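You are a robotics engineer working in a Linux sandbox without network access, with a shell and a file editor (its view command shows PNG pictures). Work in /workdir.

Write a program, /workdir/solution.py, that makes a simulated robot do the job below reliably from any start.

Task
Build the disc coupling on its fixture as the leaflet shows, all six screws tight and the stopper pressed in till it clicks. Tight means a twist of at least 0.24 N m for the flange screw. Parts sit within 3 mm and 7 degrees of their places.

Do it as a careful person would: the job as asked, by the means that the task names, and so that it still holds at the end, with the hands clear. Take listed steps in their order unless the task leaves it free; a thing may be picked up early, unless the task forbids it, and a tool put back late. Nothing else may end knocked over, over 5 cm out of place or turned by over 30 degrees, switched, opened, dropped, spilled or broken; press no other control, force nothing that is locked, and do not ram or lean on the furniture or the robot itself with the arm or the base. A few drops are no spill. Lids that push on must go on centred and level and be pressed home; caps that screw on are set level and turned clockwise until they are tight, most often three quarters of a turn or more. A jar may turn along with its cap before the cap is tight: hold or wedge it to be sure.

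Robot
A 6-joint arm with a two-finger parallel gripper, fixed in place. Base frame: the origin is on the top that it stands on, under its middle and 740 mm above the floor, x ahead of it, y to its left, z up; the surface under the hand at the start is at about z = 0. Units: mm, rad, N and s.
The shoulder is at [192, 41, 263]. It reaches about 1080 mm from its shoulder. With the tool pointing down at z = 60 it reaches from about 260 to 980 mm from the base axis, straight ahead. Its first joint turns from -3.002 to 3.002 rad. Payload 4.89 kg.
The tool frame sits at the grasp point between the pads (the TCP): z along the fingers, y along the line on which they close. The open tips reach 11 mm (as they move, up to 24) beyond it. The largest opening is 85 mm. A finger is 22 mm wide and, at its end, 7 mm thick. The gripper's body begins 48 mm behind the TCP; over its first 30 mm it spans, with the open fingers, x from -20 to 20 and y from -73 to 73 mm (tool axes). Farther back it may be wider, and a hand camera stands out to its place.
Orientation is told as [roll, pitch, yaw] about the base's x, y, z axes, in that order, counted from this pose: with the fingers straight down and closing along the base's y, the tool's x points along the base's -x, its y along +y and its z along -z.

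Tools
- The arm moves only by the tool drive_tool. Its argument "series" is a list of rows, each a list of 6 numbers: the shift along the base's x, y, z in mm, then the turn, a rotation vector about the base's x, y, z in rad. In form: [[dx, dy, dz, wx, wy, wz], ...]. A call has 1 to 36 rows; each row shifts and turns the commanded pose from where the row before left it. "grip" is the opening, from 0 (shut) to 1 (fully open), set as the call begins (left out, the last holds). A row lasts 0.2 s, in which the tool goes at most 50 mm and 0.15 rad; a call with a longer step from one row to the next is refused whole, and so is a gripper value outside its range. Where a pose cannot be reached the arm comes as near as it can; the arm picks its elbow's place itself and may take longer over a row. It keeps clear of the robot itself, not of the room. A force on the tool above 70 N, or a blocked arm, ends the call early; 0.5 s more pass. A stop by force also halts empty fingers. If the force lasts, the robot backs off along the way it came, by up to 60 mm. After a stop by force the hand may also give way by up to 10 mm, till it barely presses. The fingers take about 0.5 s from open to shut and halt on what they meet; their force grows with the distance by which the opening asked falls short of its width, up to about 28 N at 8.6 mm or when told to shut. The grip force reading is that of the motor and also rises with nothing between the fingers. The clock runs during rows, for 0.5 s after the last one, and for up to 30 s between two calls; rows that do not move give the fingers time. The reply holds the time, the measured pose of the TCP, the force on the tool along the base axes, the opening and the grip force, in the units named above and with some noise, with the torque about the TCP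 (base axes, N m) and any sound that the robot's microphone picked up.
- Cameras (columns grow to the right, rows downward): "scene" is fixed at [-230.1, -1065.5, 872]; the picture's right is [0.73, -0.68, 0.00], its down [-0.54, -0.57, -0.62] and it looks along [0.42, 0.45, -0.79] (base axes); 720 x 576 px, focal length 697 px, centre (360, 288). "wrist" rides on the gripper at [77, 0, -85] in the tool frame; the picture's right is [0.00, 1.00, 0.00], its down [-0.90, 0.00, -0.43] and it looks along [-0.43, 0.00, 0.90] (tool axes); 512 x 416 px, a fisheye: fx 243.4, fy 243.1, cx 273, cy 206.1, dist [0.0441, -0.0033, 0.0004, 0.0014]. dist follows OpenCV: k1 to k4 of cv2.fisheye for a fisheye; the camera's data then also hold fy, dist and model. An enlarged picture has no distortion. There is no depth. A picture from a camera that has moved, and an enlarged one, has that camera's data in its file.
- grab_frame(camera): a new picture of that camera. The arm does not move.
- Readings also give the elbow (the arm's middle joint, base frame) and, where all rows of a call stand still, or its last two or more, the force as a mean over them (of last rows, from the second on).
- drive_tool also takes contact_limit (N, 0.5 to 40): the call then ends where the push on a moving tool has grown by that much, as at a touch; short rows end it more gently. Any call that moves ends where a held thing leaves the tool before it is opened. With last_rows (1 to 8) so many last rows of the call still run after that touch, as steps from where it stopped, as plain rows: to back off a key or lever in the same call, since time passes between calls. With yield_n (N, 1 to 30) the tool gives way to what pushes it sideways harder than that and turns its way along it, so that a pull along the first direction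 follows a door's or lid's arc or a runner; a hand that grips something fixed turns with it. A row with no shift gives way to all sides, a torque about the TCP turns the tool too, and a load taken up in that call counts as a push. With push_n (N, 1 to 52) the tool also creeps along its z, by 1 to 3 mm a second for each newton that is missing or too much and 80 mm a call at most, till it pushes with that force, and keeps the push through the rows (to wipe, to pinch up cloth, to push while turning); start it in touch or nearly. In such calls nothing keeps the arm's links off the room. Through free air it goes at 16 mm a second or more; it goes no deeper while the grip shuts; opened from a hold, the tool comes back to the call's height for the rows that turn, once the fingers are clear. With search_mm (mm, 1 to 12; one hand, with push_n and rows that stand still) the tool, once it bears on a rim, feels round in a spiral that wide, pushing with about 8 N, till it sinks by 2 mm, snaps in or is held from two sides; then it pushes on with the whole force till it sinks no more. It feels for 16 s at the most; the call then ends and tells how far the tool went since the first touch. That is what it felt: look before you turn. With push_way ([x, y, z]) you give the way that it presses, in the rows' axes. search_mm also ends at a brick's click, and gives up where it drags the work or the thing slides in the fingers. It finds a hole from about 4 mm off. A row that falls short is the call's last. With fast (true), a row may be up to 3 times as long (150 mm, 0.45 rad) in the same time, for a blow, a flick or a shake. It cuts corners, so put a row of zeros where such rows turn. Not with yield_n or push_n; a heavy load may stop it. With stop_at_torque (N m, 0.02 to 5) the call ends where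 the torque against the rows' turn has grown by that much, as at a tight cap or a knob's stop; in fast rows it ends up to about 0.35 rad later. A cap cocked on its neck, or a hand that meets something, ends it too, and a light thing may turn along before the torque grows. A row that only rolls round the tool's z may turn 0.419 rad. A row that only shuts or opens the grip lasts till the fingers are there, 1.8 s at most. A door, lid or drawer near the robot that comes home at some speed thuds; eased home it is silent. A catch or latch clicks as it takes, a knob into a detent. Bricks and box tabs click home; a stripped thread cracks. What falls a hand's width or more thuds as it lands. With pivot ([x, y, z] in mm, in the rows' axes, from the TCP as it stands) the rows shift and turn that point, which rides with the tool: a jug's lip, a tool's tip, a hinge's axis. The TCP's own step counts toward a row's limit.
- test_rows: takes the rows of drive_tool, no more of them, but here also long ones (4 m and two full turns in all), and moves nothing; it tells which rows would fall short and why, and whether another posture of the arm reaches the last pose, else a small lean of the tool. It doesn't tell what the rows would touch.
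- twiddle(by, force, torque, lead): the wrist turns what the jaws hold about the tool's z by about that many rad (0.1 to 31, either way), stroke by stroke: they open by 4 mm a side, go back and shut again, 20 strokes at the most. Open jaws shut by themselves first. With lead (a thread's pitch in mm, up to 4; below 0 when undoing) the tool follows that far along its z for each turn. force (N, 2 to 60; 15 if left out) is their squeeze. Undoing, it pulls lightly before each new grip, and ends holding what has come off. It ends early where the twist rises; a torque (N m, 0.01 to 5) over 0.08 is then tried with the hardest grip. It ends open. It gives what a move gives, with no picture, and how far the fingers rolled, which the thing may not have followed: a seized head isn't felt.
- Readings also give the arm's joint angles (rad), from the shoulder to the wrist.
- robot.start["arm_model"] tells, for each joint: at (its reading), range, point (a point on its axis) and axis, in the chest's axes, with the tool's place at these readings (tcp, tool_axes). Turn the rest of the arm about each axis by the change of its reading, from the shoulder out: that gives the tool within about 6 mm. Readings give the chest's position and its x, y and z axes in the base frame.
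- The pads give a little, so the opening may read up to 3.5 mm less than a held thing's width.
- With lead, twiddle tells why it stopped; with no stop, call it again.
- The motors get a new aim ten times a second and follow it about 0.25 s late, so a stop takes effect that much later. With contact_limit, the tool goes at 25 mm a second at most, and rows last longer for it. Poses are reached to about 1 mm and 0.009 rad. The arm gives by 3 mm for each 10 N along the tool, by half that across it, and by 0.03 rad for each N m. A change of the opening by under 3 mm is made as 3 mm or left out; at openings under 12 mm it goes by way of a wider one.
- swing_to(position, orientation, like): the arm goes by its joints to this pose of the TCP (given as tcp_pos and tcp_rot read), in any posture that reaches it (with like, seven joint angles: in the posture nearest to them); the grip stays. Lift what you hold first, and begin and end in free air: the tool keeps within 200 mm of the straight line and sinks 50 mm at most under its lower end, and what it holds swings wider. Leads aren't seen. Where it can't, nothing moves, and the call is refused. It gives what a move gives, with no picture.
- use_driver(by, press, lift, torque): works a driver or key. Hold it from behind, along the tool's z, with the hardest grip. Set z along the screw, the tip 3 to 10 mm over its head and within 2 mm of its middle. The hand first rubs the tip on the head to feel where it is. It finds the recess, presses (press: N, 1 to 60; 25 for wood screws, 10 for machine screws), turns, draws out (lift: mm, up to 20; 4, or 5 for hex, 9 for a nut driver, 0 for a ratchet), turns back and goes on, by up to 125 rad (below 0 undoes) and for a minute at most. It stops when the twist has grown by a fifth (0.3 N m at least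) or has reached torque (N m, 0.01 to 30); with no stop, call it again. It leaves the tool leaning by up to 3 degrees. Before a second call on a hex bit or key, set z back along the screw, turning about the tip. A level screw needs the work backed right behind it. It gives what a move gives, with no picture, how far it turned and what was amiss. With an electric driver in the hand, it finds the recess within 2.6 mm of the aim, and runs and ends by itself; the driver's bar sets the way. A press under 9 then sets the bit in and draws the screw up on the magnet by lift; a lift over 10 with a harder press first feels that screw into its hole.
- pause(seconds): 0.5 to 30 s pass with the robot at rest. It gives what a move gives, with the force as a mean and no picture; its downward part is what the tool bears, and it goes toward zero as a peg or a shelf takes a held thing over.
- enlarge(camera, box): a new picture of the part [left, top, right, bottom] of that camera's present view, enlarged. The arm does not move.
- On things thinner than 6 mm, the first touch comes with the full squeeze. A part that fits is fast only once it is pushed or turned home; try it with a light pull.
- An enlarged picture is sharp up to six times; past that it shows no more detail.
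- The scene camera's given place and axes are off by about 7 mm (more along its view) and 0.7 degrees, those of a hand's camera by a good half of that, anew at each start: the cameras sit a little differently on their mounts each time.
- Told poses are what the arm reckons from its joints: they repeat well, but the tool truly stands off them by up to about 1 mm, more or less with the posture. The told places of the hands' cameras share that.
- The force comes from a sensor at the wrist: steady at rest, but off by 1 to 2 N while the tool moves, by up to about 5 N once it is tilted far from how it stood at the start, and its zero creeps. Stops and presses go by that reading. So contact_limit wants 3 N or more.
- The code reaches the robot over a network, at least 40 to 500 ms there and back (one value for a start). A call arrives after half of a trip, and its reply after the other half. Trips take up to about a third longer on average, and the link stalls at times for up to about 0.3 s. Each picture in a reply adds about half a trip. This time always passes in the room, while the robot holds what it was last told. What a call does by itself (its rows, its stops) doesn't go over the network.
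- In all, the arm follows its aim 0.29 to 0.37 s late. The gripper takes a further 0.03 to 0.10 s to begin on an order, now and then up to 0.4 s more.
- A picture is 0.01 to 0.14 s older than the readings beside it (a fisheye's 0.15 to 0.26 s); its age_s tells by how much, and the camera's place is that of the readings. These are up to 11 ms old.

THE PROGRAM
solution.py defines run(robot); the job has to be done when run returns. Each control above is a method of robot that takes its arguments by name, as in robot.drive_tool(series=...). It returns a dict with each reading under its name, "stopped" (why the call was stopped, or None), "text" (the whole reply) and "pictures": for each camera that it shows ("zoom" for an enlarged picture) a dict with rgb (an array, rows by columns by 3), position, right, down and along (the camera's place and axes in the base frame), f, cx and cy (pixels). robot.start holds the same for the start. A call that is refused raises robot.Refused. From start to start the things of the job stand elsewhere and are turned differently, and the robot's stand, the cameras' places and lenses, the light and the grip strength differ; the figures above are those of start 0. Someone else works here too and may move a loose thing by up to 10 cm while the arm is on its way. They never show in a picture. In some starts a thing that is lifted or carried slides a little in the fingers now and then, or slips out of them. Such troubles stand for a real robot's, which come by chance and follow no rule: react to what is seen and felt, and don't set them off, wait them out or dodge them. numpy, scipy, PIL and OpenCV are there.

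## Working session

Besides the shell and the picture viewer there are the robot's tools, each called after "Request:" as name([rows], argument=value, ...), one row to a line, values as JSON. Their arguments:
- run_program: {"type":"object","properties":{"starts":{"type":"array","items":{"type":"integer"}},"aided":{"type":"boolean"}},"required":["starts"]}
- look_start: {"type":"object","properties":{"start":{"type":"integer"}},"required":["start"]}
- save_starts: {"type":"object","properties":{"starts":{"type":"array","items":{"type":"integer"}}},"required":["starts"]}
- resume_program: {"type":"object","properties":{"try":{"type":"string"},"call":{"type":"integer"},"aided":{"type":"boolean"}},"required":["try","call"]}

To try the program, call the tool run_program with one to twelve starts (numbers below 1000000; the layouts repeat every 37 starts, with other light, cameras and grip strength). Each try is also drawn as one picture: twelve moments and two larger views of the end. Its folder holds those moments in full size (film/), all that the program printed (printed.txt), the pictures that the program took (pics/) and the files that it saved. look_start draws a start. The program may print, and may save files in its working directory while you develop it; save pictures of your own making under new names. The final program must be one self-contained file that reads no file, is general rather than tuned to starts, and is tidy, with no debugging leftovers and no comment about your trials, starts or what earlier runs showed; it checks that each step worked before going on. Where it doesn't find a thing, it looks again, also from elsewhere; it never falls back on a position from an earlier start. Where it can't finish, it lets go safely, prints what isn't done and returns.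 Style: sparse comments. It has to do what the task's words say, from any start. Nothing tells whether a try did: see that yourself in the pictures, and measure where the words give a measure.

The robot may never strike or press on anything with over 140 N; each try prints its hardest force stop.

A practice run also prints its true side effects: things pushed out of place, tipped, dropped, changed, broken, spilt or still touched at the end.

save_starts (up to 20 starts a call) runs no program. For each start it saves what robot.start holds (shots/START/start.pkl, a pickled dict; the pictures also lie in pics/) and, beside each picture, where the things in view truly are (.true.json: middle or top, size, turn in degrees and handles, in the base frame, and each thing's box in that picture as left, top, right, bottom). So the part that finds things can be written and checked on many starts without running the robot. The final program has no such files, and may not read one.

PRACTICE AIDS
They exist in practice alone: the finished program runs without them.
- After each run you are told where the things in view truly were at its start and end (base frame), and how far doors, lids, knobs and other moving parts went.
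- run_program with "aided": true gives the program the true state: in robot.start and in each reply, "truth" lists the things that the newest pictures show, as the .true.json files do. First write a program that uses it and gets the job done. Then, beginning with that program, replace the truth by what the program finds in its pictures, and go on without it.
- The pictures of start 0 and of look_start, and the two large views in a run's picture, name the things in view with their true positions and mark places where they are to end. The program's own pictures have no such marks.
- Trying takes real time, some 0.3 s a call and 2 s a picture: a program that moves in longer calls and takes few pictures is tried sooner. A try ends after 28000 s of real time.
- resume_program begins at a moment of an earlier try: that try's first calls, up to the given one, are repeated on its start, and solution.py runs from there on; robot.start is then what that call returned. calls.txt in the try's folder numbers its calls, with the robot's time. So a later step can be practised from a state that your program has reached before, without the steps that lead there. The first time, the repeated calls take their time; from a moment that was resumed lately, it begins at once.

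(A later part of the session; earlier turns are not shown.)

```bash
cd /workdir/dev; cat lg.py; cat ../src/h_job.py
```

```text
"""lg.py RUN [from to] [-g regex] [-v regex]: compact log"""
import sys,re,glob
a=sys.argv[1:];g=v=None
if '-g' in a: i=a.index('-g');g=a[i+1];del a[i:i+2]
if '-v' in a: i=a.index('-v');v=a[i+1];del a[i:i+2]
run=a[0] if 'start' in a[0] else '%03d_start%s'%(int(a[0].split(':')[0]),a[0].split(':')[1])
lo,hi=(int(a[1]),int(a[2])) if len(a)>1 else (0,99999);n=0
def num(m):
    return '['+' '.join(('%g'%float(x)) if float(x) else '0' for x in m.group(1).replace(',',' ').split())+']'
for l in open('/workdir/runs/%s/log.txt'%run):
    l=l.rstrip();m=re.match(r'#(\d+)',l)
    if m: n=int(m.group(1))
    if not lo<=n<=hi or re.search(r' pic cpu',l) or g and not re.search(g,l) or v and re.search(v,l): continue
    if m:
        l=re.sub(r' (\w+>)*(\w+) \[series=',r' \2[',l);l=re.sub(r' g\d+ cpu\S+ dt\S+','',l)
        l=re.sub(r'F\[([^\]]*)\]',lambda m:'F['+' '.join('%.0f'%float(x) for x in m.group(1).split(',')[:2])+' %.1f]'%float(m.group(1).split(',')[2]),l)
        l=re.sub(r'T\[[^,]*,[^,]*, ([^\]]*)\]',r'Tz\1',l)
        l=l.replace('contact_limit','cl').replace('stop_at_torque','sat').replace('stopped in row','STOP').replace(': the force on the tool changed by as much as was asked','')
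        l=re.sub(r'; the tool went on.*|; the .*| \| tool went.*','',l)
    else: l='%d%s'%(n,re.sub(r'^ +',' ',l)) if g else l.strip()
    l=re.sub(r'\[([-0-9., e]+)\]',num,l).replace(' z[0 0 1]','').replace(' score','').replace('refine','').replace('fitted','').replace(' moved','')
    print(l[:210])


# ---------------------------------------------------------------- the job

LEAD = 1.25 / TAU
LOOSE_SCREW = 4.2
TWIST = 0.30
FIRST_ROLL = -2.75
# How far above its place a part may stop and yet be in.
SLACK = {'thick hub': 12.5, 'stopper': 6.5, 'screw': 2.5}
TAPS = [(1.5, 0), (-1.5, 0), (0, 1.4), (0, -1.4), (2.8, 0), (-2.8, 0)]


def three_ways(z, yaw=0.0):
    return [flat(0, 0, z, yaw + k * TAU / 3) for k in range(3)]


def any_way(point, lifts=(0.0,)):
    return [flat(*(point + UP * lift), a) for lift in lifts for a in TURNS]


def is_straight(hold, tilt=0.12):
    """True for a key that sits deep between the pads, near the hand's axis and with its tip in sight."""
    handle = carry(hold, UP * KEY_GRIP)
    return angle(hold[:3, 2], -UP) < tilt and abs(hold[0, 0]) > 0.9 and abs(handle[0]) < 8 and handle[2] < 8 and \
        tip_shows(hold)


class Job(Bench):
    def __init__(self, robot):
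        super().__init__(robot)
        self.key_yaw, self.tight = None, []

    # Parts

    def clear_the_fixture(self):
        """Moves parts away that the growing coupling would cover or hem in."""
        fixture = self.things[0]
        stack = [Thing('thick hub', fixture.T @ flat(0, 0, z, z)) for z in (20, 39, 57.5)]
        for thing in beside(fixture.middle, self.loose('screw', 'bush', 'stopper', 'disc', 'thin hub'), 130):
            rest = self.loose('key', *ENTRY)
            self.things += stack
            free = self.room.can_grip(thing, rest)
            del self.things[-len(stack):]
            if not free or stack[0].distance(carry(thing.T, thing.shape.edges[:, :3])).min() < 3:
                if self.set_aside(thing) or self.drag(thing):
                    return False
        return True

    def fetch(self, kind, targets):
        """Takes up a part so that it can go to one of the targets, or else makes way for that."""
        self.one(kind)
        parts = self.loose(kind)
        plan = self.room.plan(parts, targets, self.arm.roll)
        if plan.thing:
            self.take(plan.thing, plan.grip)
            return True
        around = [t for part in parts for t in beside(part.middle, self.loose(*ENTRY), 90) if t.kind != kind]
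        if not any(map(self.room.can_grip, parts)):
            around = [key for key in self.loose('key') if any(self.room.can_grip(t, [key]) for t in parts)] + around
        for thing in sorted(parts + around, key=self.moved.count):
            self.moved.append(thing)
            if thing.kind == 'key':
                self.stow_key('rack' if self.key_is_in('holder') else 'holder')
                return False
            if self.set_aside(thing, targets if thing.kind == kind else ()) or self.drag(thing):
                return False
        self.room.daring = min(self.room.daring + 0.8, 2.4)
        raise Mishap('the hand cannot get at the %s' % kind, parts[0].middle)

    def insert(self, base, target, entry, slack):
        """Lowers the held thing into its place on the base; True once it is in."""
        arm, thing = self.arm, self.held
        local, tool = inv(base.T) @ target, target @ inv(self.hold)
        wide = thing.kind in WIDE
        for attempt in range(4):
            aside = -unit(tool[:3, 0] * [1, 1, 0]) * 70 * wide
            if thing.kind == 'key':
                aside = -8 * unit(tool[:3, 0] * [1, 1, 0]) if tip_shows(self.hold) else 45 * tool[:3, 1]
            stance = shifted(tool, aside + UP * (entry + (22 if wide else 10)))
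            self.go(stance if reachable(stance) else shifted(stance, -aside))
            if not self.check_hold():
                return False
            if base in self.built:
                T, score = self.refit(base, [0.7, 0.7, 0.4, 1e-3, 1e-3, 0.02])
            else:
                self.look(base)
                T, score = base.T, 1.0
            target = (T if score > 0.3 else base.T) @ local
            if norm(gap(tool, target @ inv(self.hold))[3:]) > 0.12:
                return False
            tool = target @ inv(self.hold)
            arm.follow([shifted(tool, UP * (stance[2, 3] - tool[2, 3]))], rest=1, free=True)
            left = self.lower(target, entry)
            if thing.kind in ('key', 'screw'):
                left = self.feel_in(target, left, slack)
            elif left > slack and attempt:
                arm.run([arm.aim] * 2, push_n=8, search_mm=3, push_way=[0, 0, -1])
                self.mind_load()
                left = arm.T[2, 3] - tool[2, 3] - 0.8
            if left <= slack and (thing.kind != 'screw' or self.stands_upright()):
                return True
            self.rise(entry + 10 - left, step=5)
        self.room.banned.append(tool)
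        return False

    def feel_in(self, target, left, slack):
        """Taps round the hole until the tip drops in; gives how far above its place the held thing stopped."""
        across = unit(self.arm.aim[:3, 1] * [1, 1, 0])
        for a, b in TAPS:
            if left > slack:
                self.rise(3, step=3)
                left = self.lower(shifted(target, a * np.cross(across, UP) + b * across), left - 1)
        return left

    def stands_upright(self):
        T, score = self.refit(self.held, [1, 1, 1, 0.1, 0.1, 1e-3], self.arm.T @ self.hold)
        return score > 0.3 and tilt_of(T) < 0.15

    def confirm(self, thing, base, target):
        """True if the part is seen in its place; else it counts as loose again."""
        wide = thing.kind in WIDE
        least = 0.6 if wide else 0.3 if thing.kind == 'screw' else 0.45
        for a in (None, 0.0, 2.0, -2.0):
            if a is not None:
                yaw = azimuth(target[:3, 3] - FIRST_AXIS) + a
                self.go(upright_tool(target[:3, 3] + heading(yaw) * 30 + UP * 90, yaw), 60)
            T, score = self.refit(base, [1, 1, 0.1, 1e-3, 1e-3, 0.03]) if base is not self.things[0] else (base.T, 1.0)
            if score > 0.45:
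                target, base.T = T @ inv(base.T) @ target, T
            thing.T = target
            T, score = self.refit(thing, [1.5, 1.5, 1.5, 0.04, 0.04, 0.05])
            off = gap(target, T)
            if score > least and norm(off[:2]) < 2.2 and abs(off[2]) < 2.2 - 0.5 * wide and tilt_of(T) < 0.1 - 0.06 * wide:
                thing.T = self.refit(thing, [1, 1, 0.05, 1e-4, 1e-4, 0.05])[0] if wide else target
                self.built.append(thing)
                return True
            if score > least + 0.15 and a is not None:
                thing.T = T
                raise Mishap('the %s does not sit in its place' % thing.kind)
        self.things.remove(thing)
        raise Mishap('the %s is not seen in its place' % thing.kind, target[:3, 3])

    def fit(self, kind, base, slots, rest=0.0):
        """Brings a part of this kind to one of the slots on the base; it is let go there and sinks by rest."""
        def step():
            targets = [base.T @ slot for slot in slots]
            if self.held is None and not self.fetch(kind, targets):
                return None
            thing = self.held
            for _ in range(2 * (thing.kind == kind)):
                target = self.choose_place(targets) if self.check_hold() else None
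                if target is not None and self.insert(base, target, ENTRY[kind], SLACK.get(kind, 1.6)):
                    self.let_go()
                    height = base.T[2, 3] + rest if rest else (thing.T if kind == 'stopper' else target)[2, 3]
                    return self.confirm(thing, base, shifted(target, UP * (height - target[2, 3]))) and thing
            return self.set_down(targets if thing.kind == kind else ())
        self.room.daring, self.moved = 0.0, []
        if kind in WIDE:
            with suppress(Trouble):
                self.persist(self.clear_the_fixture, 'clearing the fixture', 6)
        return self.persist(step, 'fitting a ' + kind, 14)

    def fit_bushes(self, base, holes, z):
        for k in holes:
            self.fit('bush', base, any_way(bolt(k) + UP * z))

    def fit_screws(self, base, z):
        seats = [bolt(k) + UP * z for k in (1, 3, 5)]
        screws = [self.fit('screw', base, any_way(seat, (12, 14.5, 17)), z + LOOSE_SCREW)
                  for seat in seats]
        for screw, seat in zip(screws, seats):
            self.persist(lambda: self.stroke(screw, base, seat), 'tightening a screw', 24)
            self.tight.append(screw)

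    # The key

    def straight_grip(self, key):
        """The best grip from straight behind, or None."""
        rated = [(self.room.grip_cost(key, grip), grip) for grip in grips(key)
                 if is_straight(inv(grip.tool) @ key.T, 0.05)]
        rated = [(cost + 0.25 * abs(roll - self.arm.roll), grip) for (cost, roll), grip in rated if cost < BLOCKED]
        return min(rated, key=lambda r: r[0])[1] if rated else None

    def rack_stands(self, key):
        """Poses in the rack's empty holes from which the key can be taken from straight behind."""
        holes = [p for p in carry(self.one('rack').T, RACK_HOLES)
                 if all(t.kind in ('rack', 'key') for t in beside(p + UP * 12, self.things, 22))]
        poses = [flat(p[0], p[1], KEY_REST, a) for p in sorted(holes, key=lambda p: norm(p - FIRST_AXIS))[:4]
                 for a in TURNS[::2]]
        was, stands = key.T, []
        for key.T in poses:
            stands += [key.T] * (self.straight_grip(key) is not None)
        key.T = was
        return stands

    def holder_stands(self):
        x, y, _ = self.one('holder').middle
        return [flat(x, y, KEY_REST, self.key_yaw + a) for a in (0, 0.12, -0.12, 0.24, -0.24)]

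    def move_key(self, home):
        """Stands the key in the holder if that is asked for and can be reached, else in the rack."""
        key, rack = self.one('key'), self.one('rack')
        spare = self.rack_stands(key)
        stands = [(self.one('holder'), self.holder_stands()),
                  (rack, self.room.handy(key, spare, self.holder_stands(), 12))] if home else []
        stands.append((rack, spare))
        if self.held is None:
            plans = (self.room.plan([key], targets, self.arm.roll, makeshift=True) for _, targets in stands if targets)
            plan = next((plan for plan in plans if plan.thing), None)
            if plan:
                self.take(key, plan.grip)
            elif not self.set_aside(key, spare):
                self.room.daring = min(self.room.daring + 0.8, 2.4)
                raise Mishap('the hand cannot get at the key', key.middle)
        if self.held:
            self.check_hold()
            for base, targets in (stand for stand in stands for _ in range(2)):
                target = self.choose_place(targets)
                if target is not None and self.insert(base, target, base.shape.hi[2] - KEY_REST, 4.0):
                    self.let_go(55)
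                    return self.look(key)
            self.set_down(spare)

    def key_is_in(self, *kinds):
        return self.key_stand(self.one('key'))[0] in self.loose(*kinds)

    def stow_key(self, *kinds):
        self.persist(lambda: self.key_is_in(*kinds) or self.move_key('holder' in kinds), 'putting the key away')

    def fetch_key(self):
        """One step towards holding the key along the hand's axis; True once it is."""
        key = self.one('key')
        grip = None if self.held else self.straight_grip(key)
        if grip:
            self.take(key, grip)
        elif not (self.held and is_straight(self.hold)):
            self.move_key(False)
        return self.held is key

    # Screws

    def key_pose(self, tip, roll):
        """The tool's pose that stands the key upright with its tip at a point and the last joint at roll."""
        R = upright_tool(tip, 0.0)[:3, :3]
        for _ in range(2):
            R = swing(R @ self.hold[:3, 2], UP) @ R
            T = frame(tip - R @ self.hold[:3, 3], R)
            R = turn(-UP * (roll - solve_arm(T)[0][5])) @ R
        return frame(tip - R @ self.hold[:3, 3], R)

    def key_turned(self, by):
        return self.arm.aim @ rolled(self.hold, -by) @ inv(self.hold)

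    @property
    def tip(self):
        return carry(self.arm.T, self.hold[:3, 3])

    def sight_screw(self, screw, base, seat):
        """Holds the key over the screw and finds both from there; False if the key has slid too far."""
        pose = self.key_pose(carry(base.T, seat + UP * (HEAD_TOP + 18)), FIRST_ROLL)
        self.go(shifted(pose, -8 * pose[:3, 0]))
        if not self.check_hold() or not is_straight(self.hold):
            return False
        T, score = self.refit(base, [0.7, 0.7, 0.1, 1e-3, 1e-3, 0.02])
        hole = carry(T if score > 0.3 else base.T, seat)
        screw.T = frame([hole[0], hole[1], screw.T[2, 3]])
        T, score = self.refit(screw, [0.6, 0.6, 0.1, 1e-4, 1e-4, 1e-4])
        if score > 0.35 and norm((T - screw.T)[:2, 3]) < 1.6:
            screw.T[:2, 3] = T[:2, 3]
        return True

    def stroke(self, screw, base, seat):
        """Turns the screw as far as the wrist goes; True once it is tight."""
        if not (self.fetch_key() and self.sight_screw(screw, base, seat)):
            return False
        arm, top = self.arm, carry(base.T, seat)[2] + HEAD_TOP
        axis, zero = screw.T[:3, 3] * [1, 1, 0], np.r_[arm.force, arm.torque]
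        arm.follow([self.key_pose(axis + UP * (top + LOOSE_SCREW + 4), FIRST_ROLL)], step=8, rest=2, free=True)
        arm.follow([self.key_pose(axis + UP * (top - 8), FIRST_ROLL)], step=1.5, contact_limit=4)
        self.mind_load()
        head = np.clip(self.tip[2], screw.T[2, 3] + HEAD_TOP, top + LOOSE_SCREW + 1)
        twist = self.wrench(zero[5]) if self.run_down(axis, head, top, zero[5]) else None
        screw.T[2, 3] = (max(head - (arm.roll - FIRST_ROLL) * LEAD, top) if twist is None else top) - HEAD_TOP
        slack = self.draw_key(top + 18, zero)
        arm.run([rolled(arm.aim, a) for a in np.linspace(0, FIRST_ROLL - arm.roll, 15)[1:]], free=True)
        return twist is not None and twist - max(slack, zero[5]) > TWIST - 0.025

    def run_down(self, axis, head, top, zero):
        """Turns with a light press, feeling round for the recess; True when the twist rises with the key in it."""
        arm = self.arm
        for wobble in (0.0, 1.0, 1.8):
            if self.tip[2] < top - 8.5:
                return False
            tip, roll = carry(arm.aim, self.hold[:3, 3]), solve_arm(arm.aim)[0][5]
            sunk = self.tip[2] < head - 3.5
            tip[:2] = tip[:2] if sunk else axis[:2]
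            poses = [self.key_pose(tip + (not sunk) * wobble * np.sin(np.pi * k / 18) * heading(k * TAU / 6),
                                   roll + 0.098 * k) for k in range(1, 19)]
            if not arm.run(poses, push_n=8, stop_at_torque=0.1) or arm.torque[2] - zero > 0.08:
                for back in (0.0, -0.1):
                    arm.run([self.key_turned(back)] * 5, push_n=8)
                    self.mind_load()
                    if self.tip[2] < top - 2.5:
                        return True
                break
        return False

    def wrench(self, zero):
        """Turns in small steps until two readings in a row show enough twist; gives their mean."""
        arm, twists = self.arm, [zero, self.arm.torque[2]]
        while min(twists[-2:]) < zero + TWIST and len(twists) < 20 and arm.roll < 2.95:
            by = np.clip((zero + TWIST + 0.02 - twists[-1]) / 2.0, 0.012, 0.1)
            arm.follow([self.key_turned(by)], twist=0.05, rest=2)
            twists.append(arm.torque[2])
        return np.mean(twists[-2:])

    def draw_key(self, level, zero):
        """Eases the twist and draws the key out without lifting the work; gives the torque's reading at rest."""
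        arm = self.arm
        ease = max(arm.torque[2] - zero[5], 0) / 6.5
        for back in (ease + 0.09, 0.05, -0.1, 0.14, -0.09):
            arm.follow([shifted(self.key_turned(-back), UP * 0.35 * (arm.force[2] - zero[2]))], twist=0.05, rest=1)
            arm.follow([shifted(arm.aim, UP * 7.5)], step=2, rest=3)
            if arm.force[2] - zero[2] > -2.6:
                break
            arm.follow([shifted(arm.aim, UP * -7.5)], step=2, rest=2)
        slack = arm.torque[2]
        self.rise(max(level - self.tip[2], 3), step=8)
        return (slack + arm.torque[2]) / 2

    # The stopper

    def press(self, stopper, home):
        """Presses the stopper in with the shut finger tips."""
        arm = self.arm
        tool = upright_tool(home + UP * (18 + tip_reach(0)), yaw_of(arm.aim @ frame([0, 0, 0], DOWN)))
        self.go(shifted(tool, UP * 16), 0)
        arm.follow([shifted(tool, UP * -3)], step=1.5, contact_limit=4)
        for force in (20, 34, 48):
            if not arm.clicked:
                arm.run([arm.aim] * 12, push_n=force)
        self.rise(55, step=8)
        stopper.T = frame(home)
        T, score = self.refit(stopper, [0.5, 0.5, 2, 0.03, 0.03, 1e-3])
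        return arm.clicked or score > 0.5 and abs(T[2, 3] - home[2]) < 0.7

    # The whole

    def build(self):
        self.persist(lambda: self.room or self.survey() or True, 'looking over the table', 2)
        fixture = self.things[0]
        self.key_yaw = self.persist(lambda: [yaw_of(self.one('key').T)], 'finding the key')[0]
        thick = self.fit('thick hub', fixture, three_ways(20))
        self.fit_bushes(thick, (1, 3, 5), 11)
        disc = self.fit('disc', thick, three_ways(15.5))
        self.fit_screws(disc, 12)
        self.stow_key('holder', 'rack')
        self.fit_bushes(disc, (0, 2, 4), 9)
        thin = self.fit('thin hub', disc, three_ways(22, TAU / 6))
        self.fit_screws(thin, 8)
        self.stow_key('holder')
        self.arm.clicked = False
        stopper = self.fit('stopper', thin, any_way(UP * 24))
        self.persist(lambda: self.press(stopper, carry(thin.T, UP * 24)), 'pressing the stopper in', 3)

    def stand_clear(self):
        """Puts down whatever is still held, and lifts the hand away."""
        with suppress(Trouble, Mishap):
            if self.held and self.held.kind == 'key':
                self.stow_key('holder')
            elif self.held:
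                self.set_down()
        if self.held:
            self.arm.follow([shifted(self.arm.aim, UP * -self.arm.T[2, 3])], step=4, contact_limit=5)
            self.let_go()
        self.rise(max(200 - self.arm.T[2, 3], 0))

    def report(self):
        for kind in ENTRY:
            short = KIT[kind] - sum(t.kind == kind for t in self.built)
            if short:
                print('Not done: %d x %s not fitted' % (short, kind))
        if len(self.tight) < 6:
            print('Not done: %d screws not tight' % (6 - len(self.tight)))


def run(robot):
    job = Job(robot)
    try:
        job.build()
        print('The coupling is built.')
    except (Trouble, robot.Refused) as trouble:
        print('Not done: %s' % trouble)
        job.report()
    job.stand_clear()
```

```bash
cd /workdir; cat src/g_bench.py
```

```text
# ---------------------------------------------------------------- looking, taking and putting

KIT = {'rack': 1, 'key': 1, 'holder': 1, 'thick hub': 1, 'thin hub': 1, 'disc': 1, 'stopper': 1, 'screw': 6, 'bush': 6}
# The search starts where the scene camera's axis is this high over the table.
SCENE_AIM = 115.0
ROUND_THE_FIXTURE = [(150, -130, 0), (170, 170, 0), (0, 300, 0), (-130, 170, 0), (-130, -110, 0), (0, -230, 0)]
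# How far above its place each part first meets what it goes on to.
ENTRY = {'thick hub': 27.0, 'bush': 3.0, 'disc': 10.0, 'thin hub': 4.0, 'stopper': 8.0, 'screw': 16.0}


class Trouble(Exception):
    """The job cannot go on."""


class Mishap(Exception):
    """A step has to be tried again, after a new look at the table near this place."""

    def __init__(self, text, place=None):
        super().__init__(text)
        self.place = place


def viewpoint(point, height=440.0):
    """A pose from which the wrist camera looks down on a place, leaning outwards if it is far."""
    d = (point - FIRST_AXIS) * [1, 1, 0]
    for a in azimuth(d) + np.arange(0, 1.5, 0.04):
        out = heading(a)
        for pull in range(0, 600, 15):
            R = turn(np.cross(out, UP) * np.arctan(pull / height)) @ turn(UP * a) @ DOWN
            eye = FIRST_AXIS * [1, 1, 0] + out * (max(norm(d) - 50, 400) - pull) + UP * height
            T = frame(eye - R @ MOUNT[:3, 3], R)
            found = solve_arm(shifted(T, out * 15))
            if found is not None and found[0][2] > 0.25:
                break
        if reachable(T) and solve_arm(T)[0][0] > -1.82:
            break
    return T


class Bench:
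    """The arm, what is known of the table, and the thing in the hand with its pose there (hold)."""

    def __init__(self, robot):
        self.arm = Arm(robot)
        self.things, self.built, self.doubts, self.moved = [], [], [], []
        self.room = self.grid = self.odds = self.held = self.hold = self.grip = None

    def loose(self, *kinds):
        return [t for t in self.things if t.kind in kinds and t not in self.built]

    def one(self, kind):
        if not self.loose(kind):
            raise Mishap('the %s is not in sight' % kind, self.things[0].middle)
        return self.loose(kind)[0]

    def others(self, thing):
        if self.held:
            self.held.T = self.arm.T @ self.hold
        return [t for t in beside(thing.middle, self.things) if t is not thing]

    # Moving

    def go(self, goal, width=None):
        arm = self.arm
        corners = [goal] if self.room is None else \
            self.room.route(arm.aim, goal, max(width or 0, arm.width), self.held, self.hold)
        path = [arm.aim]
        for T in corners:
            if norm(gap(path[-1], T)) > 1e-3:
                path += steps_between(path[-1], T, 45, 0.14) + [T]
        done = arm.run(path[1:] + [goal], free=True, **({} if width is None else {'grip': min(width / 85.1, 1.0)}))
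        self.mind_load()
        if not done:
            arm.follow([goal], rest=1, free=True, contact_limit=10)
            self.mind_load()
        if norm(gap(arm.T, goal) * [1, 1, 1, 60, 60, 60]) > 8:
            if self.room is not None:
                self.room.banned.append(goal)
            raise Mishap('the arm did not get to its place')

    def rise(self, by, **options):
        self.arm.follow([within_reach(shifted(self.arm.aim, UP * by))], rest=1, free=True, **options)
        self.mind_load()

    def mind_load(self):
        if self.held and self.arm.width < max(self.grip.width - 12, 0.45 * self.grip.width):
            thing, self.held = self.held, None
            self.things.remove(thing)
            raise Mishap('the %s slipped from the fingers' % thing.kind, self.arm.T[:3, 3])

    def leave_start(self):
        """Up to where nothing is in the way, after a swing away from the mast if that is near."""
        T, a = self.arm.aim, -1.7 - self.arm.reply['joint angles'][0]
        lift = UP * max(355 - T[2, 3], 0)
        if a > 0.1:
            self.arm.follow([swung(T, s) for s in np.linspace(0, a, 6)[1:]], rest=1)
        self.arm.follow([within_reach(shifted(self.arm.aim, lift))], rest=1, free=True)

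    # Looking over the table

    def scan(self, point):
        self.go(viewpoint(point), None if self.held else 85.1)
        return [self.arm.enlarge([u - 78, v - 78, u + 78, v + 78]) for v in (78, 178) for u in (143, 273, 403)]

    def see_pads(self):
        """Finds the camera's mount from pictures of the finger pads."""
        arm, views = self.arm, []
        for width in (21, 50, 85.1):
            arm.grip(width, 5)
            views.append(arm.zoom(carry(arm.T, pad_shape(arm.width).edges[:, :3]), 12))
            views[-1].hand = None
        arm.mount = mount_from(views)
        return views

    def find_fixture(self, middle):
        grid, views = Grid(frame(middle), 2.5), []
        for point in [middle] + [middle + 190 * heading(a) for a in TURNS[::4]]:
            views += self.scan(point)
            found = find('fixture', views, grid, [], 1, grid.within(middle, 420).astype(np.float32))
            if found and found[0][0] > 0.55:
                return found[0][1], views
        raise Trouble('the fixture was not found')

    def calibrate(self, pads, sights, views):
        self.arm.mount, _ = calibrated(self.arm.mount, pads, sights, FAR)
        for view in views:
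            view.C = view.tool @ self.arm.mount

    def survey(self):
        scene = self.arm.robot.start['pictures']['scene']
        eye, along = np.array(scene['position']), np.array(scene['along'])
        middle = (eye - along * (eye[2] - SCENE_AIM) / along[2]) * [1, 1, 0]
        self.leave_start()
        self.go(viewpoint(middle))
        pads = self.see_pads()
        fixture, views = self.find_fixture(middle)
        for point in carry(fixture.T, ROUND_THE_FIXTURE):
            views += self.scan(point)
        far = best_views(views, fixture.middle, 70, 7)
        self.calibrate(pads, [(fixture, far)], views)
        self.go(upright_tool(fixture.middle + UP * 300, azimuth(fixture.middle - FIRST_AXIS)))
        self.calibrate(pads, [(fixture, far + self.near_views(fixture, 110))], views)
        self.things.append(fixture)
        self.built.append(fixture)
        self.grid, coarse = Grid(fixture.T, 2.5), Grid(fixture.T, 5.0)
        self.room = Room(coarse, heights_seen(views, coarse), self.things)
        away = np.linalg.norm(self.grid.points - fixture.T[:3, 3], axis=2)
        on_mat = self.room.leaflet.distance(self.grid.points) > 5
        self.odds = (np.clip(1.55 - away / 600, 0, 1) * (away < 600) * on_mat).astype(np.float32)
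        self.take_stock(views)
        if self.missing():
            self.look_about(fixture.middle, views)
        if not self.missing():
            self.odds[self.room.unknown(self.grid.points.reshape(-1, 3)).reshape(away.shape) < 3] *= 0.6

    def missing(self):
        counts = {kind: count - sum(t.kind == kind for t in self.things) for kind, count in KIT.items()}
        return {kind: count for kind, count in counts.items() if count > 0}

    def take_stock(self, views):
        """Checks the loose things that these pictures show, and looks for those that are missing."""
        for thing in self.loose(*KIT):
            chosen = best_views(views, thing.middle, thing.shape.radius, 2)
            if chosen and thing is not self.held and unit(chosen[0].eye - thing.middle)[2] > 0.8:
                if fitted(chosen, thing.kind, [thing.T], 3, self.others(thing), [2, 2, 0.3, 0.01, 0.01, 0.05])[0] < 0.5:
                    self.things.remove(thing)
        for kind, count in self.missing().items():
            odds = self.odds.copy()
            for doubt in self.doubts:
                odds[self.grid.within(doubt.middle, 14)] *= 0.75 if doubt.kind == kind else 1.0
            known = [t for t in self.things if t is not self.held]
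            self.things += [thing for _, thing in find(kind, views, self.grid, known, count, odds)]
        for key in self.loose('key'):
            chosen = best_views(views, key.middle, 60, 3)
            if len(chosen) > 1 and self.key_stand(key)[0]:
                key.T = self.fit_key(key, chosen)[1].T
        self.room.update()

    def look_about(self, place, views=()):
        """Looks near a place, then farther and farther afield, until nothing is missing."""
        views, fixture = list(views), self.things[0]
        inward = unit((fixture.middle - place) * [1, 1, 0] + [1, 0, 0])
        round_it = carry(fixture.T, 0.8 * np.array(ROUND_THE_FIXTURE))
        for points in ([place], [place + 130 * inward], round_it[::2], round_it[1::2]):
            for point in points:
                local = np.clip(carry(inv(fixture.T), point), [-150, -300, 0], [300, 360, 0])
                views += self.scan(carry(fixture.T, local))
            self.take_stock(views)
            if not self.missing():
                return
        for base in sorted([fixture] + self.loose('rack'), key=lambda t: norm(t.middle - place)):
            if self.missing().keys() & LYING:
                self.look_on(base)

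    def near_views(self, thing, height):
        """Pictures of a thing from two sides."""
        views, yaw = [], azimuth(thing.middle - FIRST_AXIS)
        for a in (yaw - 1.4, yaw + 1.4):
            self.go(within_reach(upright_tool(thing.middle + heading(a) * 30 + UP * height, a)))
            views.append(self.arm.zoom(thing.corners))
        return [view for view in views if view]

    def look_on(self, base):
        """Looks for the missing small parts on top of the fixture or the rack."""
        views = self.near_views(base, 150)
        for kind in self.missing().keys() & LYING:
            known = [t for t in self.things if t is not self.held]
            fits = [find_perched(kind, views[k:] + views[:k], base, known) for k in range(len(views))]
            score, thing = max(fits + [(0.0, None)], key=lambda fit: fit[0])
            if score > 0.5:
                self.things.append(thing)

    # Looking closely

    def key_stand(self, key):
        """The rack or holder that the key stands in and its hole there, or two times None."""
        holes = [(base, hole) for base in self.loose('holder', 'rack')
                 for hole in (RACK_HOLES if base.kind == 'rack' else [HOLDER_HOLE])]
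        if holes and key is not self.held and tilt_of(key.T) < 0.5 and key.T[2, 3] < 20:
            away = [norm((carry(base.T, hole) - key.middle)[:2]) for base, hole in holes]
            if min(away) < 24:
                return holes[np.argmin(away)]
        return None, None

    def fit_key(self, key, views):
        """A key that stands in a hole may lean about the middle of that hole."""
        base, hole = self.key_stand(key)
        T, along, spread = key.T, KEY_GRIP, [3, 3, 2, 0.05, 0.05, 0.1]
        if base:
            along, spread = (hole[2] - KEY_REST) / 2, [0.6, 0.6, 0.5, 0.08, 0.08, 0.15]
            R = T[:3, :3] if tilt_of(T) < 0.15 else turn(UP * yaw_of(T))
            T = frame(carry(base.T, hole - UP * along), R) @ frame(-UP * along)
        return key_fit(views, T, along, spread, self.others(key))

    def fit_part(self, thing, view):
        tilt = tilt_of(thing.T)
        plain = thing.corners[:, 2].min() < 6 and min(abs(tilt - a) for a in (0, 1.36, TAU / 4, TAU / 2)) < 0.03
        round_one = thing.kind in LYING and abs(np.cos(tilt)) > 0.8
        turns = [0.0] if round_one else np.arange(-4, 5) * (0.07 if thing.kind in LYING else 0.025)
        poses = [frame(thing.middle) @ flat(0, 0, 0, a) @ frame(-thing.middle) @ thing.T for a in turns]
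        loose = [3, 3, 0.2, 1e-3, 1e-3, 0.2] if plain else [3, 3, 1.0, 0.06, 0.06, 0.2]
        others, rivals = self.others(thing), []
        score, fit = fitted([view], thing.kind, poses, 7, others, loose)
        if thing.kind in WIDE and score < 0.75:
            rivals = [hunted([view], Thing(thing.kind, shifted(thing.T, UP * 5 * plain)), [0, 0, 7, .12, .12, .2], 14, others)]
        elif thing.kind == 'stopper' or thing.kind in LYING and score < 0.6:
            rivals = [best_rest([view], thing.kind, thing.middle * [1, 1, 0], others)]
            if is_near_big(thing.middle, others):
                rivals.append(hunted([view], thing, [0, 0, 3, 0.2, 0.2, 0.2], 7, others, count=150))
        return max([(score, fit)] + [rival for rival in rivals if rival[0] > score + 0.1], key=lambda fit: fit[0])

    def look(self, thing):
        """Fits a loose thing's pose anew from near by."""
        is_key, score = thing.kind == 'key', 0.0
        if is_key and self.key_stand(thing)[0]:
            self.look(self.key_stand(thing)[0])
        view = self.arm.zoom(thing.corners, 16 if is_key else 7)
        if view:
            score, fit = self.fit_key(thing, [view]) if is_key else self.fit_part(thing, view)
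        if score < (0.58 if thing.kind in ('key', 'stopper', *WIDE) else 0.42):
            self.things.remove(thing)
            self.doubts.append(thing)
            raise Mishap('the %s is not where it was' % thing.kind, thing.middle)
        thing.T = fit.T

    def refit(self, thing, loose, T=None):
        """The pose of a built part as it shows from here, and how well it does."""
        T = thing.T if T is None else T
        view = self.arm.zoom(Thing(thing.kind, T).corners, 3)
        if view is None:
            return T, 0.0
        return refine([view], model(thing.kind), T, np.array(loose), self.others(thing))

    def check_hold(self):
        """Fits the held thing's pose in the hand anew; it may have slid between the pads."""
        thing = self.held
        view = self.arm.zoom(Thing(thing.kind, self.arm.T @ self.hold).corners, 6)
        if view is None:
            return False
        fit = held_key if thing.kind == 'key' else held_part
        score, T = fit(view, Thing(thing.kind, view.tool @ self.hold), self.others(thing))
        seen = score > (0.55 if thing.kind in WIDE else 0.3)
        if seen:
            self.hold = inv(view.tool) @ T
        return seen

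    # Taking and putting

    def take(self, thing, grip):
        arm, hover = self.arm, hover_of(thing.kind)
        self.go(shifted(grip.tool, UP * hover), grip.opening)
        local = inv(thing.T) @ grip.tool
        self.look(thing)
        planned = thing.T @ local
        grip = min((g for g in grips(thing, True) if g.opening == grip.opening),
                   key=lambda g: norm(gap(g.tool, planned) * [1, 1, 1, 200, 200, 200]), default=grip)
        if self.room.grip_cost(thing, grip, give=1.0)[0] >= BLOCKED:
            raise Mishap('there is no room for the fingers at the %s' % thing.kind)
        top = max(thing.corners[:, 2].max() - (grip.tool[2, 3] - tip_reach(grip.opening)), 0)
        up = thing.T[:3, 2] if thing.kind == 'disc' else UP
        arm.follow([shifted(grip.tool, up * min(top + 5, hover))], rest=2, free=True)
        arm.follow([grip.tool], step=5, rest=1, contact_limit=5)
        if arm.T[2, 3] - grip.tool[2, 3] > 2.0:
            self.room.banned.append(planned)
            self.rise(hover)
            raise Mishap('the fingers met something at the %s' % thing.kind, thing.middle)
        arm.grip(0)
        if abs(arm.width + 0.6 - grip.width) > 2.6:
            self.room.banned.append(planned)
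            arm.grip(grip.opening)
            self.rise(hover)
            self.things.remove(thing)
            raise Mishap('the fingers missed the %s' % thing.kind, thing.middle)
        self.held, self.grip, self.hold = thing, grip, inv(arm.T) @ thing.T
        self.hold[1, 3] = (inv(grip.tool) @ thing.T)[1, 3]
        self.rise(hover + 8, step=15)

    def lower(self, target, entry, limit=6):
        """Brings the held thing down on to its place; gives how far above that it stopped."""
        arm, tool = self.arm, target @ inv(self.hold)
        arm.follow([shifted(tool, UP * (entry + 4))], step=20, rest=2, free=True)
        arm.follow([shifted(tool, UP * -1.5 * (self.held.kind != 'screw'))], step=2, rest=1, contact_limit=limit)
        self.mind_load()
        return arm.T[2, 3] - tool[2, 3]

    def let_go(self, rise=42):
        thing, self.held = self.held, None
        thing.T = self.arm.T @ self.hold
        self.arm.grip(release_width(self.grip.width))
        if thing.kind == 'key' and self.grip.width < 10:
            # Out from under the handle.
            self.arm.follow([self.arm.aim @ frame(UP * -30)], step=10, rest=1, free=True)
        self.rise(rise, step=15)

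    def choose_place(self, targets):
        return self.room.placing(self.held, self.hold, self.grip.width, targets, self.arm.roll, {}, give=1.0)[1]

    def resting_places(self, thing, onward):
        """Lists of poses on the open table, first those from which the thing can go on to an onward target."""
        spots, kind = self.room.free_spots(thing, 3), thing.kind
        up = [flat(p[0], p[1], 0, a) for p in spots for a in TURNS[::2]]
        down = [lying(kind, T[:3, 3], yaw_of(T)) for T in up if kind in LYING]
        if kind == 'key':
            down = [T @ frame(UP * z, turn([0, tilt, 0]) @ turn(UP * (roll + a))) @ frame(-thing.shape.middle)
                    for z, tilt, roll in ((6.5, 1.52, TAU / 4), (21.5, 1.24, 0)) for a in (0, TAU / 2) for T in up[:24]]
            yield self.room.handy(thing, down[:24] + down[48:72], onward, 12) if onward else []
            yield [shifted(T, UP * lift) for lift in (0, 6) for T in down]
        elif kind == 'screw':
            rests = [(None, 0.5), (None, 2.5), (1.6, 3.0), (1.85, 3.5)]
            for poses in (self.room.handy(thing, down, onward, 12) if onward else [], down):
                yield [lying(kind, carry(T, UP * LYING[kind][1]), azimuth(T[:3, 2]), *rest) for rest in rests for T in poses]
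        else:
            yield [shifted(T, UP * lift) for lift in (0, 1.5, 3) for T in up]
            for poses in (self.room.handy(thing, down, onward, 12) if onward else [], down):
                yield [shifted(T, UP * lift) for lift in (0.5, 2.5) for T in poses]

    def set_down(self, onward=(), places=None):
        """Puts the held thing down on the open table."""
        thing = self.held
        for targets in [places] if places else self.resting_places(thing, onward):
            target = self.choose_place(targets)
            if target is not None:
                self.go(shifted(target @ inv(self.hold), UP * 38))
                self.lower(target, 6, 4)
                self.let_go()
                if tilt_of(target) < 0.5:
                    thing.T = shifted(target, -UP * target[2, 3])
                elif thing.kind in LYING:
                    thing.T = lying(thing.kind, carry(target, UP * LYING[thing.kind][1]), azimuth(target[:3, 2]))
                return
        self.set_down() if places else self.shed()

    def shed(self):
        """Stands the held thing on an open place, whichever way it hangs, and lets it settle."""
        thing, spots = self.held, self.room.free_spots(self.held, 1)
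        if not spots:
            raise Trouble('there is no place to put the %s down' % thing.kind)
        tool = upright_tool(spots[0], azimuth(spots[0] - FIRST_AXIS))
        tool = shifted(tool, (spots[0] - carry(tool @ self.hold, thing.shape.middle)) * [1, 1, 0])
        low = min(Thing(thing.kind, tool @ self.hold).corners[:, 2].min(), -tip_reach(0))
        self.go(shifted(tool, UP * (38 - low)))
        self.arm.follow([shifted(tool, UP * (tip_reach(0) + 1))], step=3, contact_limit=4)
        self.let_go(70)
        self.things.remove(thing)
        raise Mishap('the %s had to be put down' % thing.kind, spots[0])

    def set_aside(self, thing, onward=()):
        """Moves a loose part to the open table, if the hand can get at it."""
        if self.room.can_grip(thing):
            for targets in self.resting_places(thing, onward):
                plan = self.room.plan([thing], targets, self.arm.roll, makeshift=True) if targets else Plan()
                if plan.thing:
                    self.take(thing, plan.grip)
                    self.set_down(places=targets)
                    return True
        return False

    def drag(self, thing):
        """Draws a part that the fingers cannot get round towards open space, under their shut tips."""
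        movable = self.loose('key', *ENTRY) * (self.moved.count(thing) < 2)
        found = None if thing.kind not in LYING or self.room.can_grip(thing, movable) else self.room.dragging(thing)
        if found:
            arm, (tool, way) = self.arm, found
            self.go(shifted(tool, UP * 36), 0)
            arm.follow([shifted(tool, UP * 5)], step=15, rest=2, free=True)
            if not arm.follow([shifted(tool, UP * -4)], step=1, rest=1, contact_limit=3):
                arm.follow([shifted(arm.aim, UP * -0.8), shifted(arm.aim, way - UP * 0.8)], step=2, rest=1)
            self.rise(4, step=1)
            self.rise(36)
            self.things.remove(thing)
            self.look_about(thing.middle)
        return found is not None

    def persist(self, step, what, tries=9):
        """Repeats a step until it gives a result, looking over the table after each mishap."""
        place = None
        for _ in range(tries):
            try:
                if place is not None:
                    self.look_about(place)
                place, result = None, step()
                if result:
                    return result
            except Mishap as mishap:
                print('%s: %s' % (what, mishap))
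                place = mishap.place
        raise Trouble('%s failed' % what)
```

```bash
cd /workdir/dev; python3 lg.py 28:133 | grep -n -i "stroke\|wrench\|draw_key" | head -5; python3 lg.py 28:133 380 591 -v "^$" | cut -c1-170 | head -150
```

```text
389:> stroke <screw [192.6 -569.9 51.8] y-60.9> <disc [212.6 -599.4 35.6] y58.2> [17.5 30.31 12]
430:< stroke False
431:> stroke <screw [192.6 -569.9 51.8] y-60.9> <disc [212.6 -599.4 35.6] y58.2> [17.5 30.31 12]
447:#265 t354 stroke[4] [195.3 -566.6 154.9] j6 -2.75 F[0 0 -0.7] Tz0.01 w15.7
448:#266 t355 stroke[11 cl=4] [195.3 -566.4 153.5] j6 -2.75 F[0 0 0] Tz0.02 w15.7 STOP 3
key_fit 0.96
< check_hold True hold [0.1 -0.1 90.7] y-180.0 z[0.019 0.002 -1]
(refit) disc 0.92 [-0.71 0.11 0.06] [0 0 0.003] err[0.9 0.7 -0.3] tilt0
(refit) screw 0.61 [-0.91 -0.23 -0.01] [0 0 0] err[1.3 1.2 3.2] tilt0
#383 t559 stroke[4] [195.4 -566.7 154.1] j6 -2.75 F[0 0 -1] Tz0.02 w15.7
#384 t561 stroke[11 cl=4] [194.8 -567.2 148.3] j6 -2.75 F[0 0 0] Tz0.02 w15.7 STOP 7
> run_down [194.34 -568.75 0] 58.82 55.61 -0.01
#385 t563 run_down[18 push_n=8 sat=0.10] [195.8 -568.1 144.3] j6 -2.17 F[0 0 -0.1] Tz0.0 w15.7 STOP 8: the torque grew by the amount asked
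#386 t565 run_down[5 push_n=8] [195.9 -568.4 144.3] j6 -2.17 F[0 2 6.9] Tz0.01 w15.7
#387 t566 run_down[5 push_n=8] [195.8 -568.6 144.3] j6 -2.27 F[0 2 7.5] Tz-0.01 w15.7
< run_down False
> draw_key 73.61 [-0.2 -0.07 -1.21 0 -0.04 -0.01]
#388 t568 draw_key[3] [195.4 -567.8 144.3] j6 -2.36 F[-1 1 -0.2] Tz-0.02 w15.7
#389 t570 draw_key[7] [195.5 -567.2 151.6] j6 -2.36 F[0 0 -1.2] Tz-0.01 w15.7
#390 t571 rise[3] [195.4 -567.2 164.5] j6 -2.36 F[0 0 -1.2] Tz-0.01 w15.7
< draw_key -0.01
#391 t575 stroke[14] [195.5 -567.1 164.3] j6 -2.75 F[0 0 -1] Tz0.02 w15.7
< stroke False
> stroke <screw [194.3 -568.8 50.7] y0.0> <disc [212.6 -599.4 35.6] y58.2> [17.5 30.31 12]
#392 t576 go[3] [199.8 -560.2 164] j6 -2.74 F[0 0 -1] Tz0.01 w15.7
> check_hold
key_fit 0.95
< check_hold True hold [0.2 -0.1 90.8] y-180.0 z[0.019 0.002 -1]
(refit) disc 0.92 [-0.77 0.29 0.07] [0 0 0.002] err[0.8 0.9 -0.3] tilt0
(refit) screw 0.62 [-0.88 -0.22 -0.01] [0 0 0] err[1.4 1.5 3.1] tilt0
#396 t578 stroke[4] [195 -566.6 154.6] j6 -2.75 F[0 0 -1.1] Tz0.01 w15.7
#397 t580 stroke[11 cl=4] [195.1 -567.4 148.2] j6 -2.75 F[-1 0 -0.2] Tz0.01 w15.7 STOP 7
> run_down [194.36 -568.54 0] 58.72 55.61 0.01
#398 t583 run_down[18 push_n=8 sat=0.10] [196 -567.8 144.4] j6 -2.10 F[-1 0 0.3] Tz0.0 w15.7 STOP 9: the torque grew by the amount asked
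#399 t584 run_down[5 push_n=8] [196 -568.1 144.3] j6 -2.10 F[-1 1 6.8] Tz0.03 w15.7
#400 t586 run_down[5 push_n=8] [196 -568.3 144.3] j6 -2.20 F[-1 2 7.2] Tz-0.01 w15.7
< run_down False
> draw_key 73.61 [-0.43 -0.04 -1.01 0.01 -0.11 0.01]
#401 t588 draw_key[3] [195.8 -567.8 144.3] j6 -2.29 F[0 1 2.4] Tz-0.02 w15.7
#402 t590 draw_key[7] [196.1 -567.6 151.3] j6 -2.29 F[0 0 -1.2] Tz-0.01 w15.7
#403 t591 rise[3] [196 -567.4 163.9] j6 -2.29 F[0 0 -1.5] Tz-0.01 w15.7
< draw_key -0.01
#404 t595 stroke[14] [196 -567.5 164] j6 -2.75 F[0 0 -1.4] Tz0.0 w15.7
< stroke False
> stroke <screw [194.4 -568.5 50.6] y0.0> <disc [212.6 -599.4 35.6] y58.2> [17.5 30.31 12]
#405 t596 go[3] [199.4 -560 163.7] j6 -2.75 F[0 0 -1.2] Tz0.01 w15.7
> check_hold
key_fit 0.96
< check_hold True hold [0.1 -0.1 90.6] y-180.0 z[0.022 0.002 -1]
(refit) disc 0.92 [-0.52 0.14 0.06] [0 0 0.002] err[1.1 0.7 -0.3] tilt0
(refit) screw 0.60 [-0.83 -0.29 -0.01] [0 0 0] err[1.7 1.2 3] tilt0
#409 t598 stroke[4] [195.3 -567.2 154.6] j6 -2.75 F[0 0 -1.1] Tz0.01 w15.7
#410 t600 stroke[11 cl=4] [195 -566.9 148] j6 -2.75 F[0 0 -0.1] Tz0.0 w15.7 STOP 7
> run_down [194.67 -568.75 0] 58.61 55.61 0.01
#411 t603 run_down[18 push_n=8 sat=0.10] [196.4 -567.7 144.3] j6 -2.06 F[-1 0 0.8] Tz-0.01 w15.7 STOP 9: the torque grew by the amount asked
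#412 t604 run_down[5 push_n=8] [196.5 -567.9 144.2] j6 -2.07 F[-1 1 6.6] Tz0.02 w15.7
#413 t606 run_down[5 push_n=8] [196.4 -568.2 144.2] j6 -2.16 F[-1 2 7.6] Tz-0.02 w15.7
< run_down False
> draw_key 73.61 [-0.33 -0.04 -1.18 -0.01 -0.03 0.01]
#414 t608 draw_key[3] [196.2 -567.7 144.2] j6 -2.26 F[0 0 0.1] Tz0.0 w15.7
#415 t610 draw_key[7] [196.2 -567.7 151.7] j6 -2.26 F[0 0 -1.4] Tz-0.02 w15.7
#416 t611 rise[3] [196 -567.8 164.3] j6 -2.26 F[0 0 -1.2] Tz-0.02 w15.7
< draw_key -0.02
#417 t615 stroke[14] [196 -567.6 164.3] j6 -2.75 F[0 0 -1.2] Tz0.0 w15.7
< stroke False
> stroke <screw [194.7 -568.8 50.5] y0.0> <disc [212.6 -599.4 35.6] y58.2> [17.5 30.31 12]
#418 t616 go[3] [199.7 -559.3 163.8] j6 -2.74 F[0 0 -1.1] Tz0.01 w15.7
> check_hold
key_fit 0.96
< check_hold True hold [0.3 -0.1 90.5] y-180.0 z[0.022 0.002 -1]
(refit) disc 0.92 [-0.53 0.08 0.07] [0 0 0.002] err[1.1 0.7 -0.3] tilt0
(refit) screw 0.62 [-0.8 -0.21 0] [0 0 0] err[0.7 1.3 2.8] tilt0
#422 t618 stroke[4] [195.8 -566.9 153.9] j6 -2.75 F[0 0 -0.9] Tz0.0 w15.7
#423 t620 stroke[11 cl=4] [195.1 -567.1 148] j6 -2.75 F[-1 0 0] Tz0.0 w15.7 STOP 8
> run_down [194.66 -568.75 0] 58.50 55.61 0.01
#424 t623 run_down[18 push_n=8 sat=0.10] [196.9 -567.6 144.3] j6 -2.02 F[-1 0 0.5] Tz0.0 w15.7 STOP 10: the torque grew by the amount asked
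#425 t625 run_down[5 push_n=8] [196.9 -567.8 144.2] j6 -2.03 F[-1 1 6.9] Tz0.02 w15.7
#426 t626 run_down[5 push_n=8] [196.9 -567.9 144.2] j6 -2.12 F[-1 2 7.2] Tz0.0 w15.7
< run_down False
> draw_key 73.61 [-0.4 -0.08 -1.11 0.01 -0.09 0.01]
#427 t628 draw_key[3] [196.7 -567.5 144.2] j6 -2.22 F[0 0 2.6] Tz-0.01 w15.7
#428 t630 draw_key[7] [196.7 -567.3 150.4] j6 -2.22 F[0 0 -1.2] Tz-0.01 w15.7
#429 t631 rise[3] [196.7 -567.6 164.9] j6 -2.22 F[0 0 -1.4] Tz-0.02 w15.7
< draw_key -0.01
#430 t635 stroke[14] [196 -567.7 164.4] j6 -2.75 F[0 0 -1] Tz-0.01 w15.7
< stroke False
> stroke <screw [194.7 -568.7 50.4] y0.0> <disc [212.6 -599.4 35.6] y58.2> [17.5 30.31 12]
#431 t636 go[3] [199.8 -558.7 163.4] j6 -2.74 F[0 0 -1.1] Tz0.01 w15.7
> check_hold
key_fit 0.96
< check_hold True hold [0.7 -0.2 90.1] y-180.0 z[0.022 0.002 -1]
(refit) disc 0.92 [-0.47 0.23 0.07] [0 0 0.003] err[1.1 0.8 -0.3] tilt0
(refit) screw 0.60 [-0.76 -0.19 0] [0 0 0] err[0.8 1.4 2.7] tilt0
#435 t638 stroke[4] [196.1 -566.2 154] j6 -2.75 F[0 0 -1] Tz0.01 w15.7
#436 t640 stroke[11 cl=4] [196.1 -566.2 149.1] j6 -2.75 F[0 0 -0.3] Tz0.01 w15.7 STOP 6
> run_down [194.76 -568.58 0] 59.07 55.61 0.01
#437 t643 run_down[18 push_n=8 sat=0.10] [196.5 -567.9 144] j6 -1.97 F[0 0 0.2] Tz0.0 w15.7 STOP 10: the torque grew by the amount asked
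#438 t645 run_down[5 push_n=8] [196.6 -568.3 143.9] j6 -1.97 F[0 1 6.8] Tz0.03 w15.7
#439 t646 run_down[5 push_n=8] [196.4 -568.7 144.2] j6 -2.07 F[0 2 7.6] Tz-0.01 w15.7
< run_down False
> draw_key 73.61 [-0.19 0.01 -1.13 0.01 -0.09 0.01]
#440 t648 draw_key[3] [196.4 -567.9 143.8] j6 -2.16 F[0 0 -0.3] Tz0.01 w15.7
#441 t650 draw_key[7] [196.4 -568.1 150.6] j6 -2.16 F[0 0 -1.4] Tz-0.01 w15.7
#442 t651 rise[3] [196.5 -567.8 164.5] j6 -2.16 F[0 0 -1.6] Tz-0.02 w15.7
< draw_key -0.01
#443 t655 stroke[14] [196.6 -567.8 164.4] j6 -2.75 F[0 0 -1.5] Tz-0.02 w15.7
< stroke False
> stroke <screw [194.8 -568.6 50.9] y0.0> <disc [212.6 -599.4 35.6] y58.2> [17.5 30.31 12]
#444 t656 go[3] [199.7 -558.8 163.1] j6 -2.75 F[0 0 -1.5] Tz-0.02 w15.7
> check_hold
key_fit 0.96
< check_hold True hold [0.6 -0.1 89.8] y-179.9 z[0.024 0.001 -1]
(refit) disc 0.92 [-0.65 0.3 0.06] [0 0 0.003] err[1 0.9 -0.3] tilt0
(refit) screw 0.59 [-0.91 -0.27 -0.01] [0 0 0] err[1.4 1.4 3.3] tilt0
#448 t659 stroke[4] [195.4 -566.5 152.9] j6 -2.75 F[0 0 -1.1] Tz0.0 w15.7
#449 t661 stroke[11 cl=4] [195 -566.6 147.6] j6 -2.75 F[0 0 -0.4] Tz0.01 w15.7 STOP 7
> run_down [194.42 -568.59 0] 58.93 55.61 -0.02
#450 t663 run_down[18 push_n=8 sat=0.10] [197.1 -568 144] j6 -1.94 F[0 0 0.3] Tz0.03 w15.7 STOP 10: the torque grew by the amount asked
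#451 t665 run_down[5 push_n=8] [197.1 -568.3 143.9] j6 -1.95 F[0 1 6.9] Tz0.07 w15.7
#452 t667 run_down[5 push_n=8] [196.9 -568.2 143.9] j6 -2.05 F[0 1 7.3] Tz-0.02 w15.7
< run_down False
> draw_key 73.61 [-0.08 -0.18 -1.48 0 -0.01 -0.02]
#453 t668 draw_key[3] [196.7 -567.6 143.9] j6 -2.14 F[0 0 -0.5] Tz0.02 w15.7
#454 t670 draw_key[7] [196.7 -567.4 151.2] j6 -2.14 F[0 0 -1.2] Tz-0.01 w15.7
#455 t672 rise[3] [196.7 -567.3 163.5] j6 -2.14 F[0 0 -1.6] Tz-0.02 w15.7
< draw_key -0.01
#456 t675 stroke[14] [196.8 -567 162.9] j6 -2.75 F[-1 0 -0.8] Tz-0.01 w15.7
< stroke False
> stroke <screw [194.4 -568.6 50.8] y0.0> <disc [212.6 -599.4 35.6] y58.2> [17.5 30.31 12]
#457 t676 go[3] [200.5 -559 163.3] j6 -2.74 F[0 0 -1.1] Tz-0.01 w15.7
> check_hold
key_fit 0.95
< check_hold True hold [0.9 -0.1 89.7] y-179.9 z[0.026 0.001 -1]
(refit) disc 0.93 [-0.58 -0.05 0.07] [0 0 0.004] err[1 0.5 -0.3] tilt0
(refit) screw 0.56 [-0.82 -0.23 0] [0 0 0] err[0.5 1.1 3.1] tilt0
#461 t679 stroke[4] [195.4 -565.6 153.8] j6 -2.75 F[0 0 -1] Tz0.0 w15.7
#462 t681 stroke[11 cl=4] [195.2 -565.7 147.6] j6 -2.75 F[-1 0 0.2] Tz0.0 w15.7 STOP 7
> run_down [194.55 -568.93 0] 58.79 55.61 -0.01
#463 t684 run_down[18 push_n=8 sat=0.10] [197.4 -568.4 143.8] j6 -1.93 F[0 1 0.2] Tz0.04 w15.7 STOP 11: the torque grew by the amount asked
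#464 t685 run_down[5 push_n=8] [197.4 -568.7 143.7] j6 -1.94 F[0 2 6.9] Tz0.14 w15.7
#465 t687 run_down[5 push_n=8] [197.1 -568.6 143.7] j6 -2.04 F[0 1 7.1] Tz0.0 w15.7
< run_down False
> draw_key 73.61 [-0.14 0 -1.06 0.01 -0.05 -0.01]
#466 t688 draw_key[3] [197 -568.1 143.7] j6 -2.12 F[0 0 -0.3] Tz0.0 w15.7
#467 t690 draw_key[7] [196.8 -568 151.3] j6 -2.12 F[0 0 -1.1] Tz-0.02 w15.7
#468 t692 rise[3] [196.9 -568 163.1] j6 -2.12 F[0 0 -1] Tz-0.02 w15.7
< draw_key -0.02
#469 t695 stroke[14] [196.9 -568.2 162.8] j6 -2.75 F[0 0 -1] Tz0.0 w15.7
< stroke False
> stroke <screw [194.5 -568.9 50.6] y0.0> <disc [212.6 -599.4 35.6] y58.2> [17.5 30.31 12]
#470 t697 go[3] [200.3 -558 163.1] j6 -2.75 F[0 0 -0.9] Tz-0.02 w15.7
> check_hold
key_fit 0.96
< check_hold True hold [1.3 -0.1 89.5] y-179.9 z[0.023 0.001 -1]
(refit) disc 0.92 [-0.4 0.11 0.06] [0 0 0.005] err[1.2 0.7 -0.3] tilt0Traceback (most recent call last):
  File "/workdir/dev/lg.py", line 22, in <module>
    print(l[:210])
    ~~~~~^^^^^^^^^
BrokenPipeError: [Errno 32] Broken pipe
```

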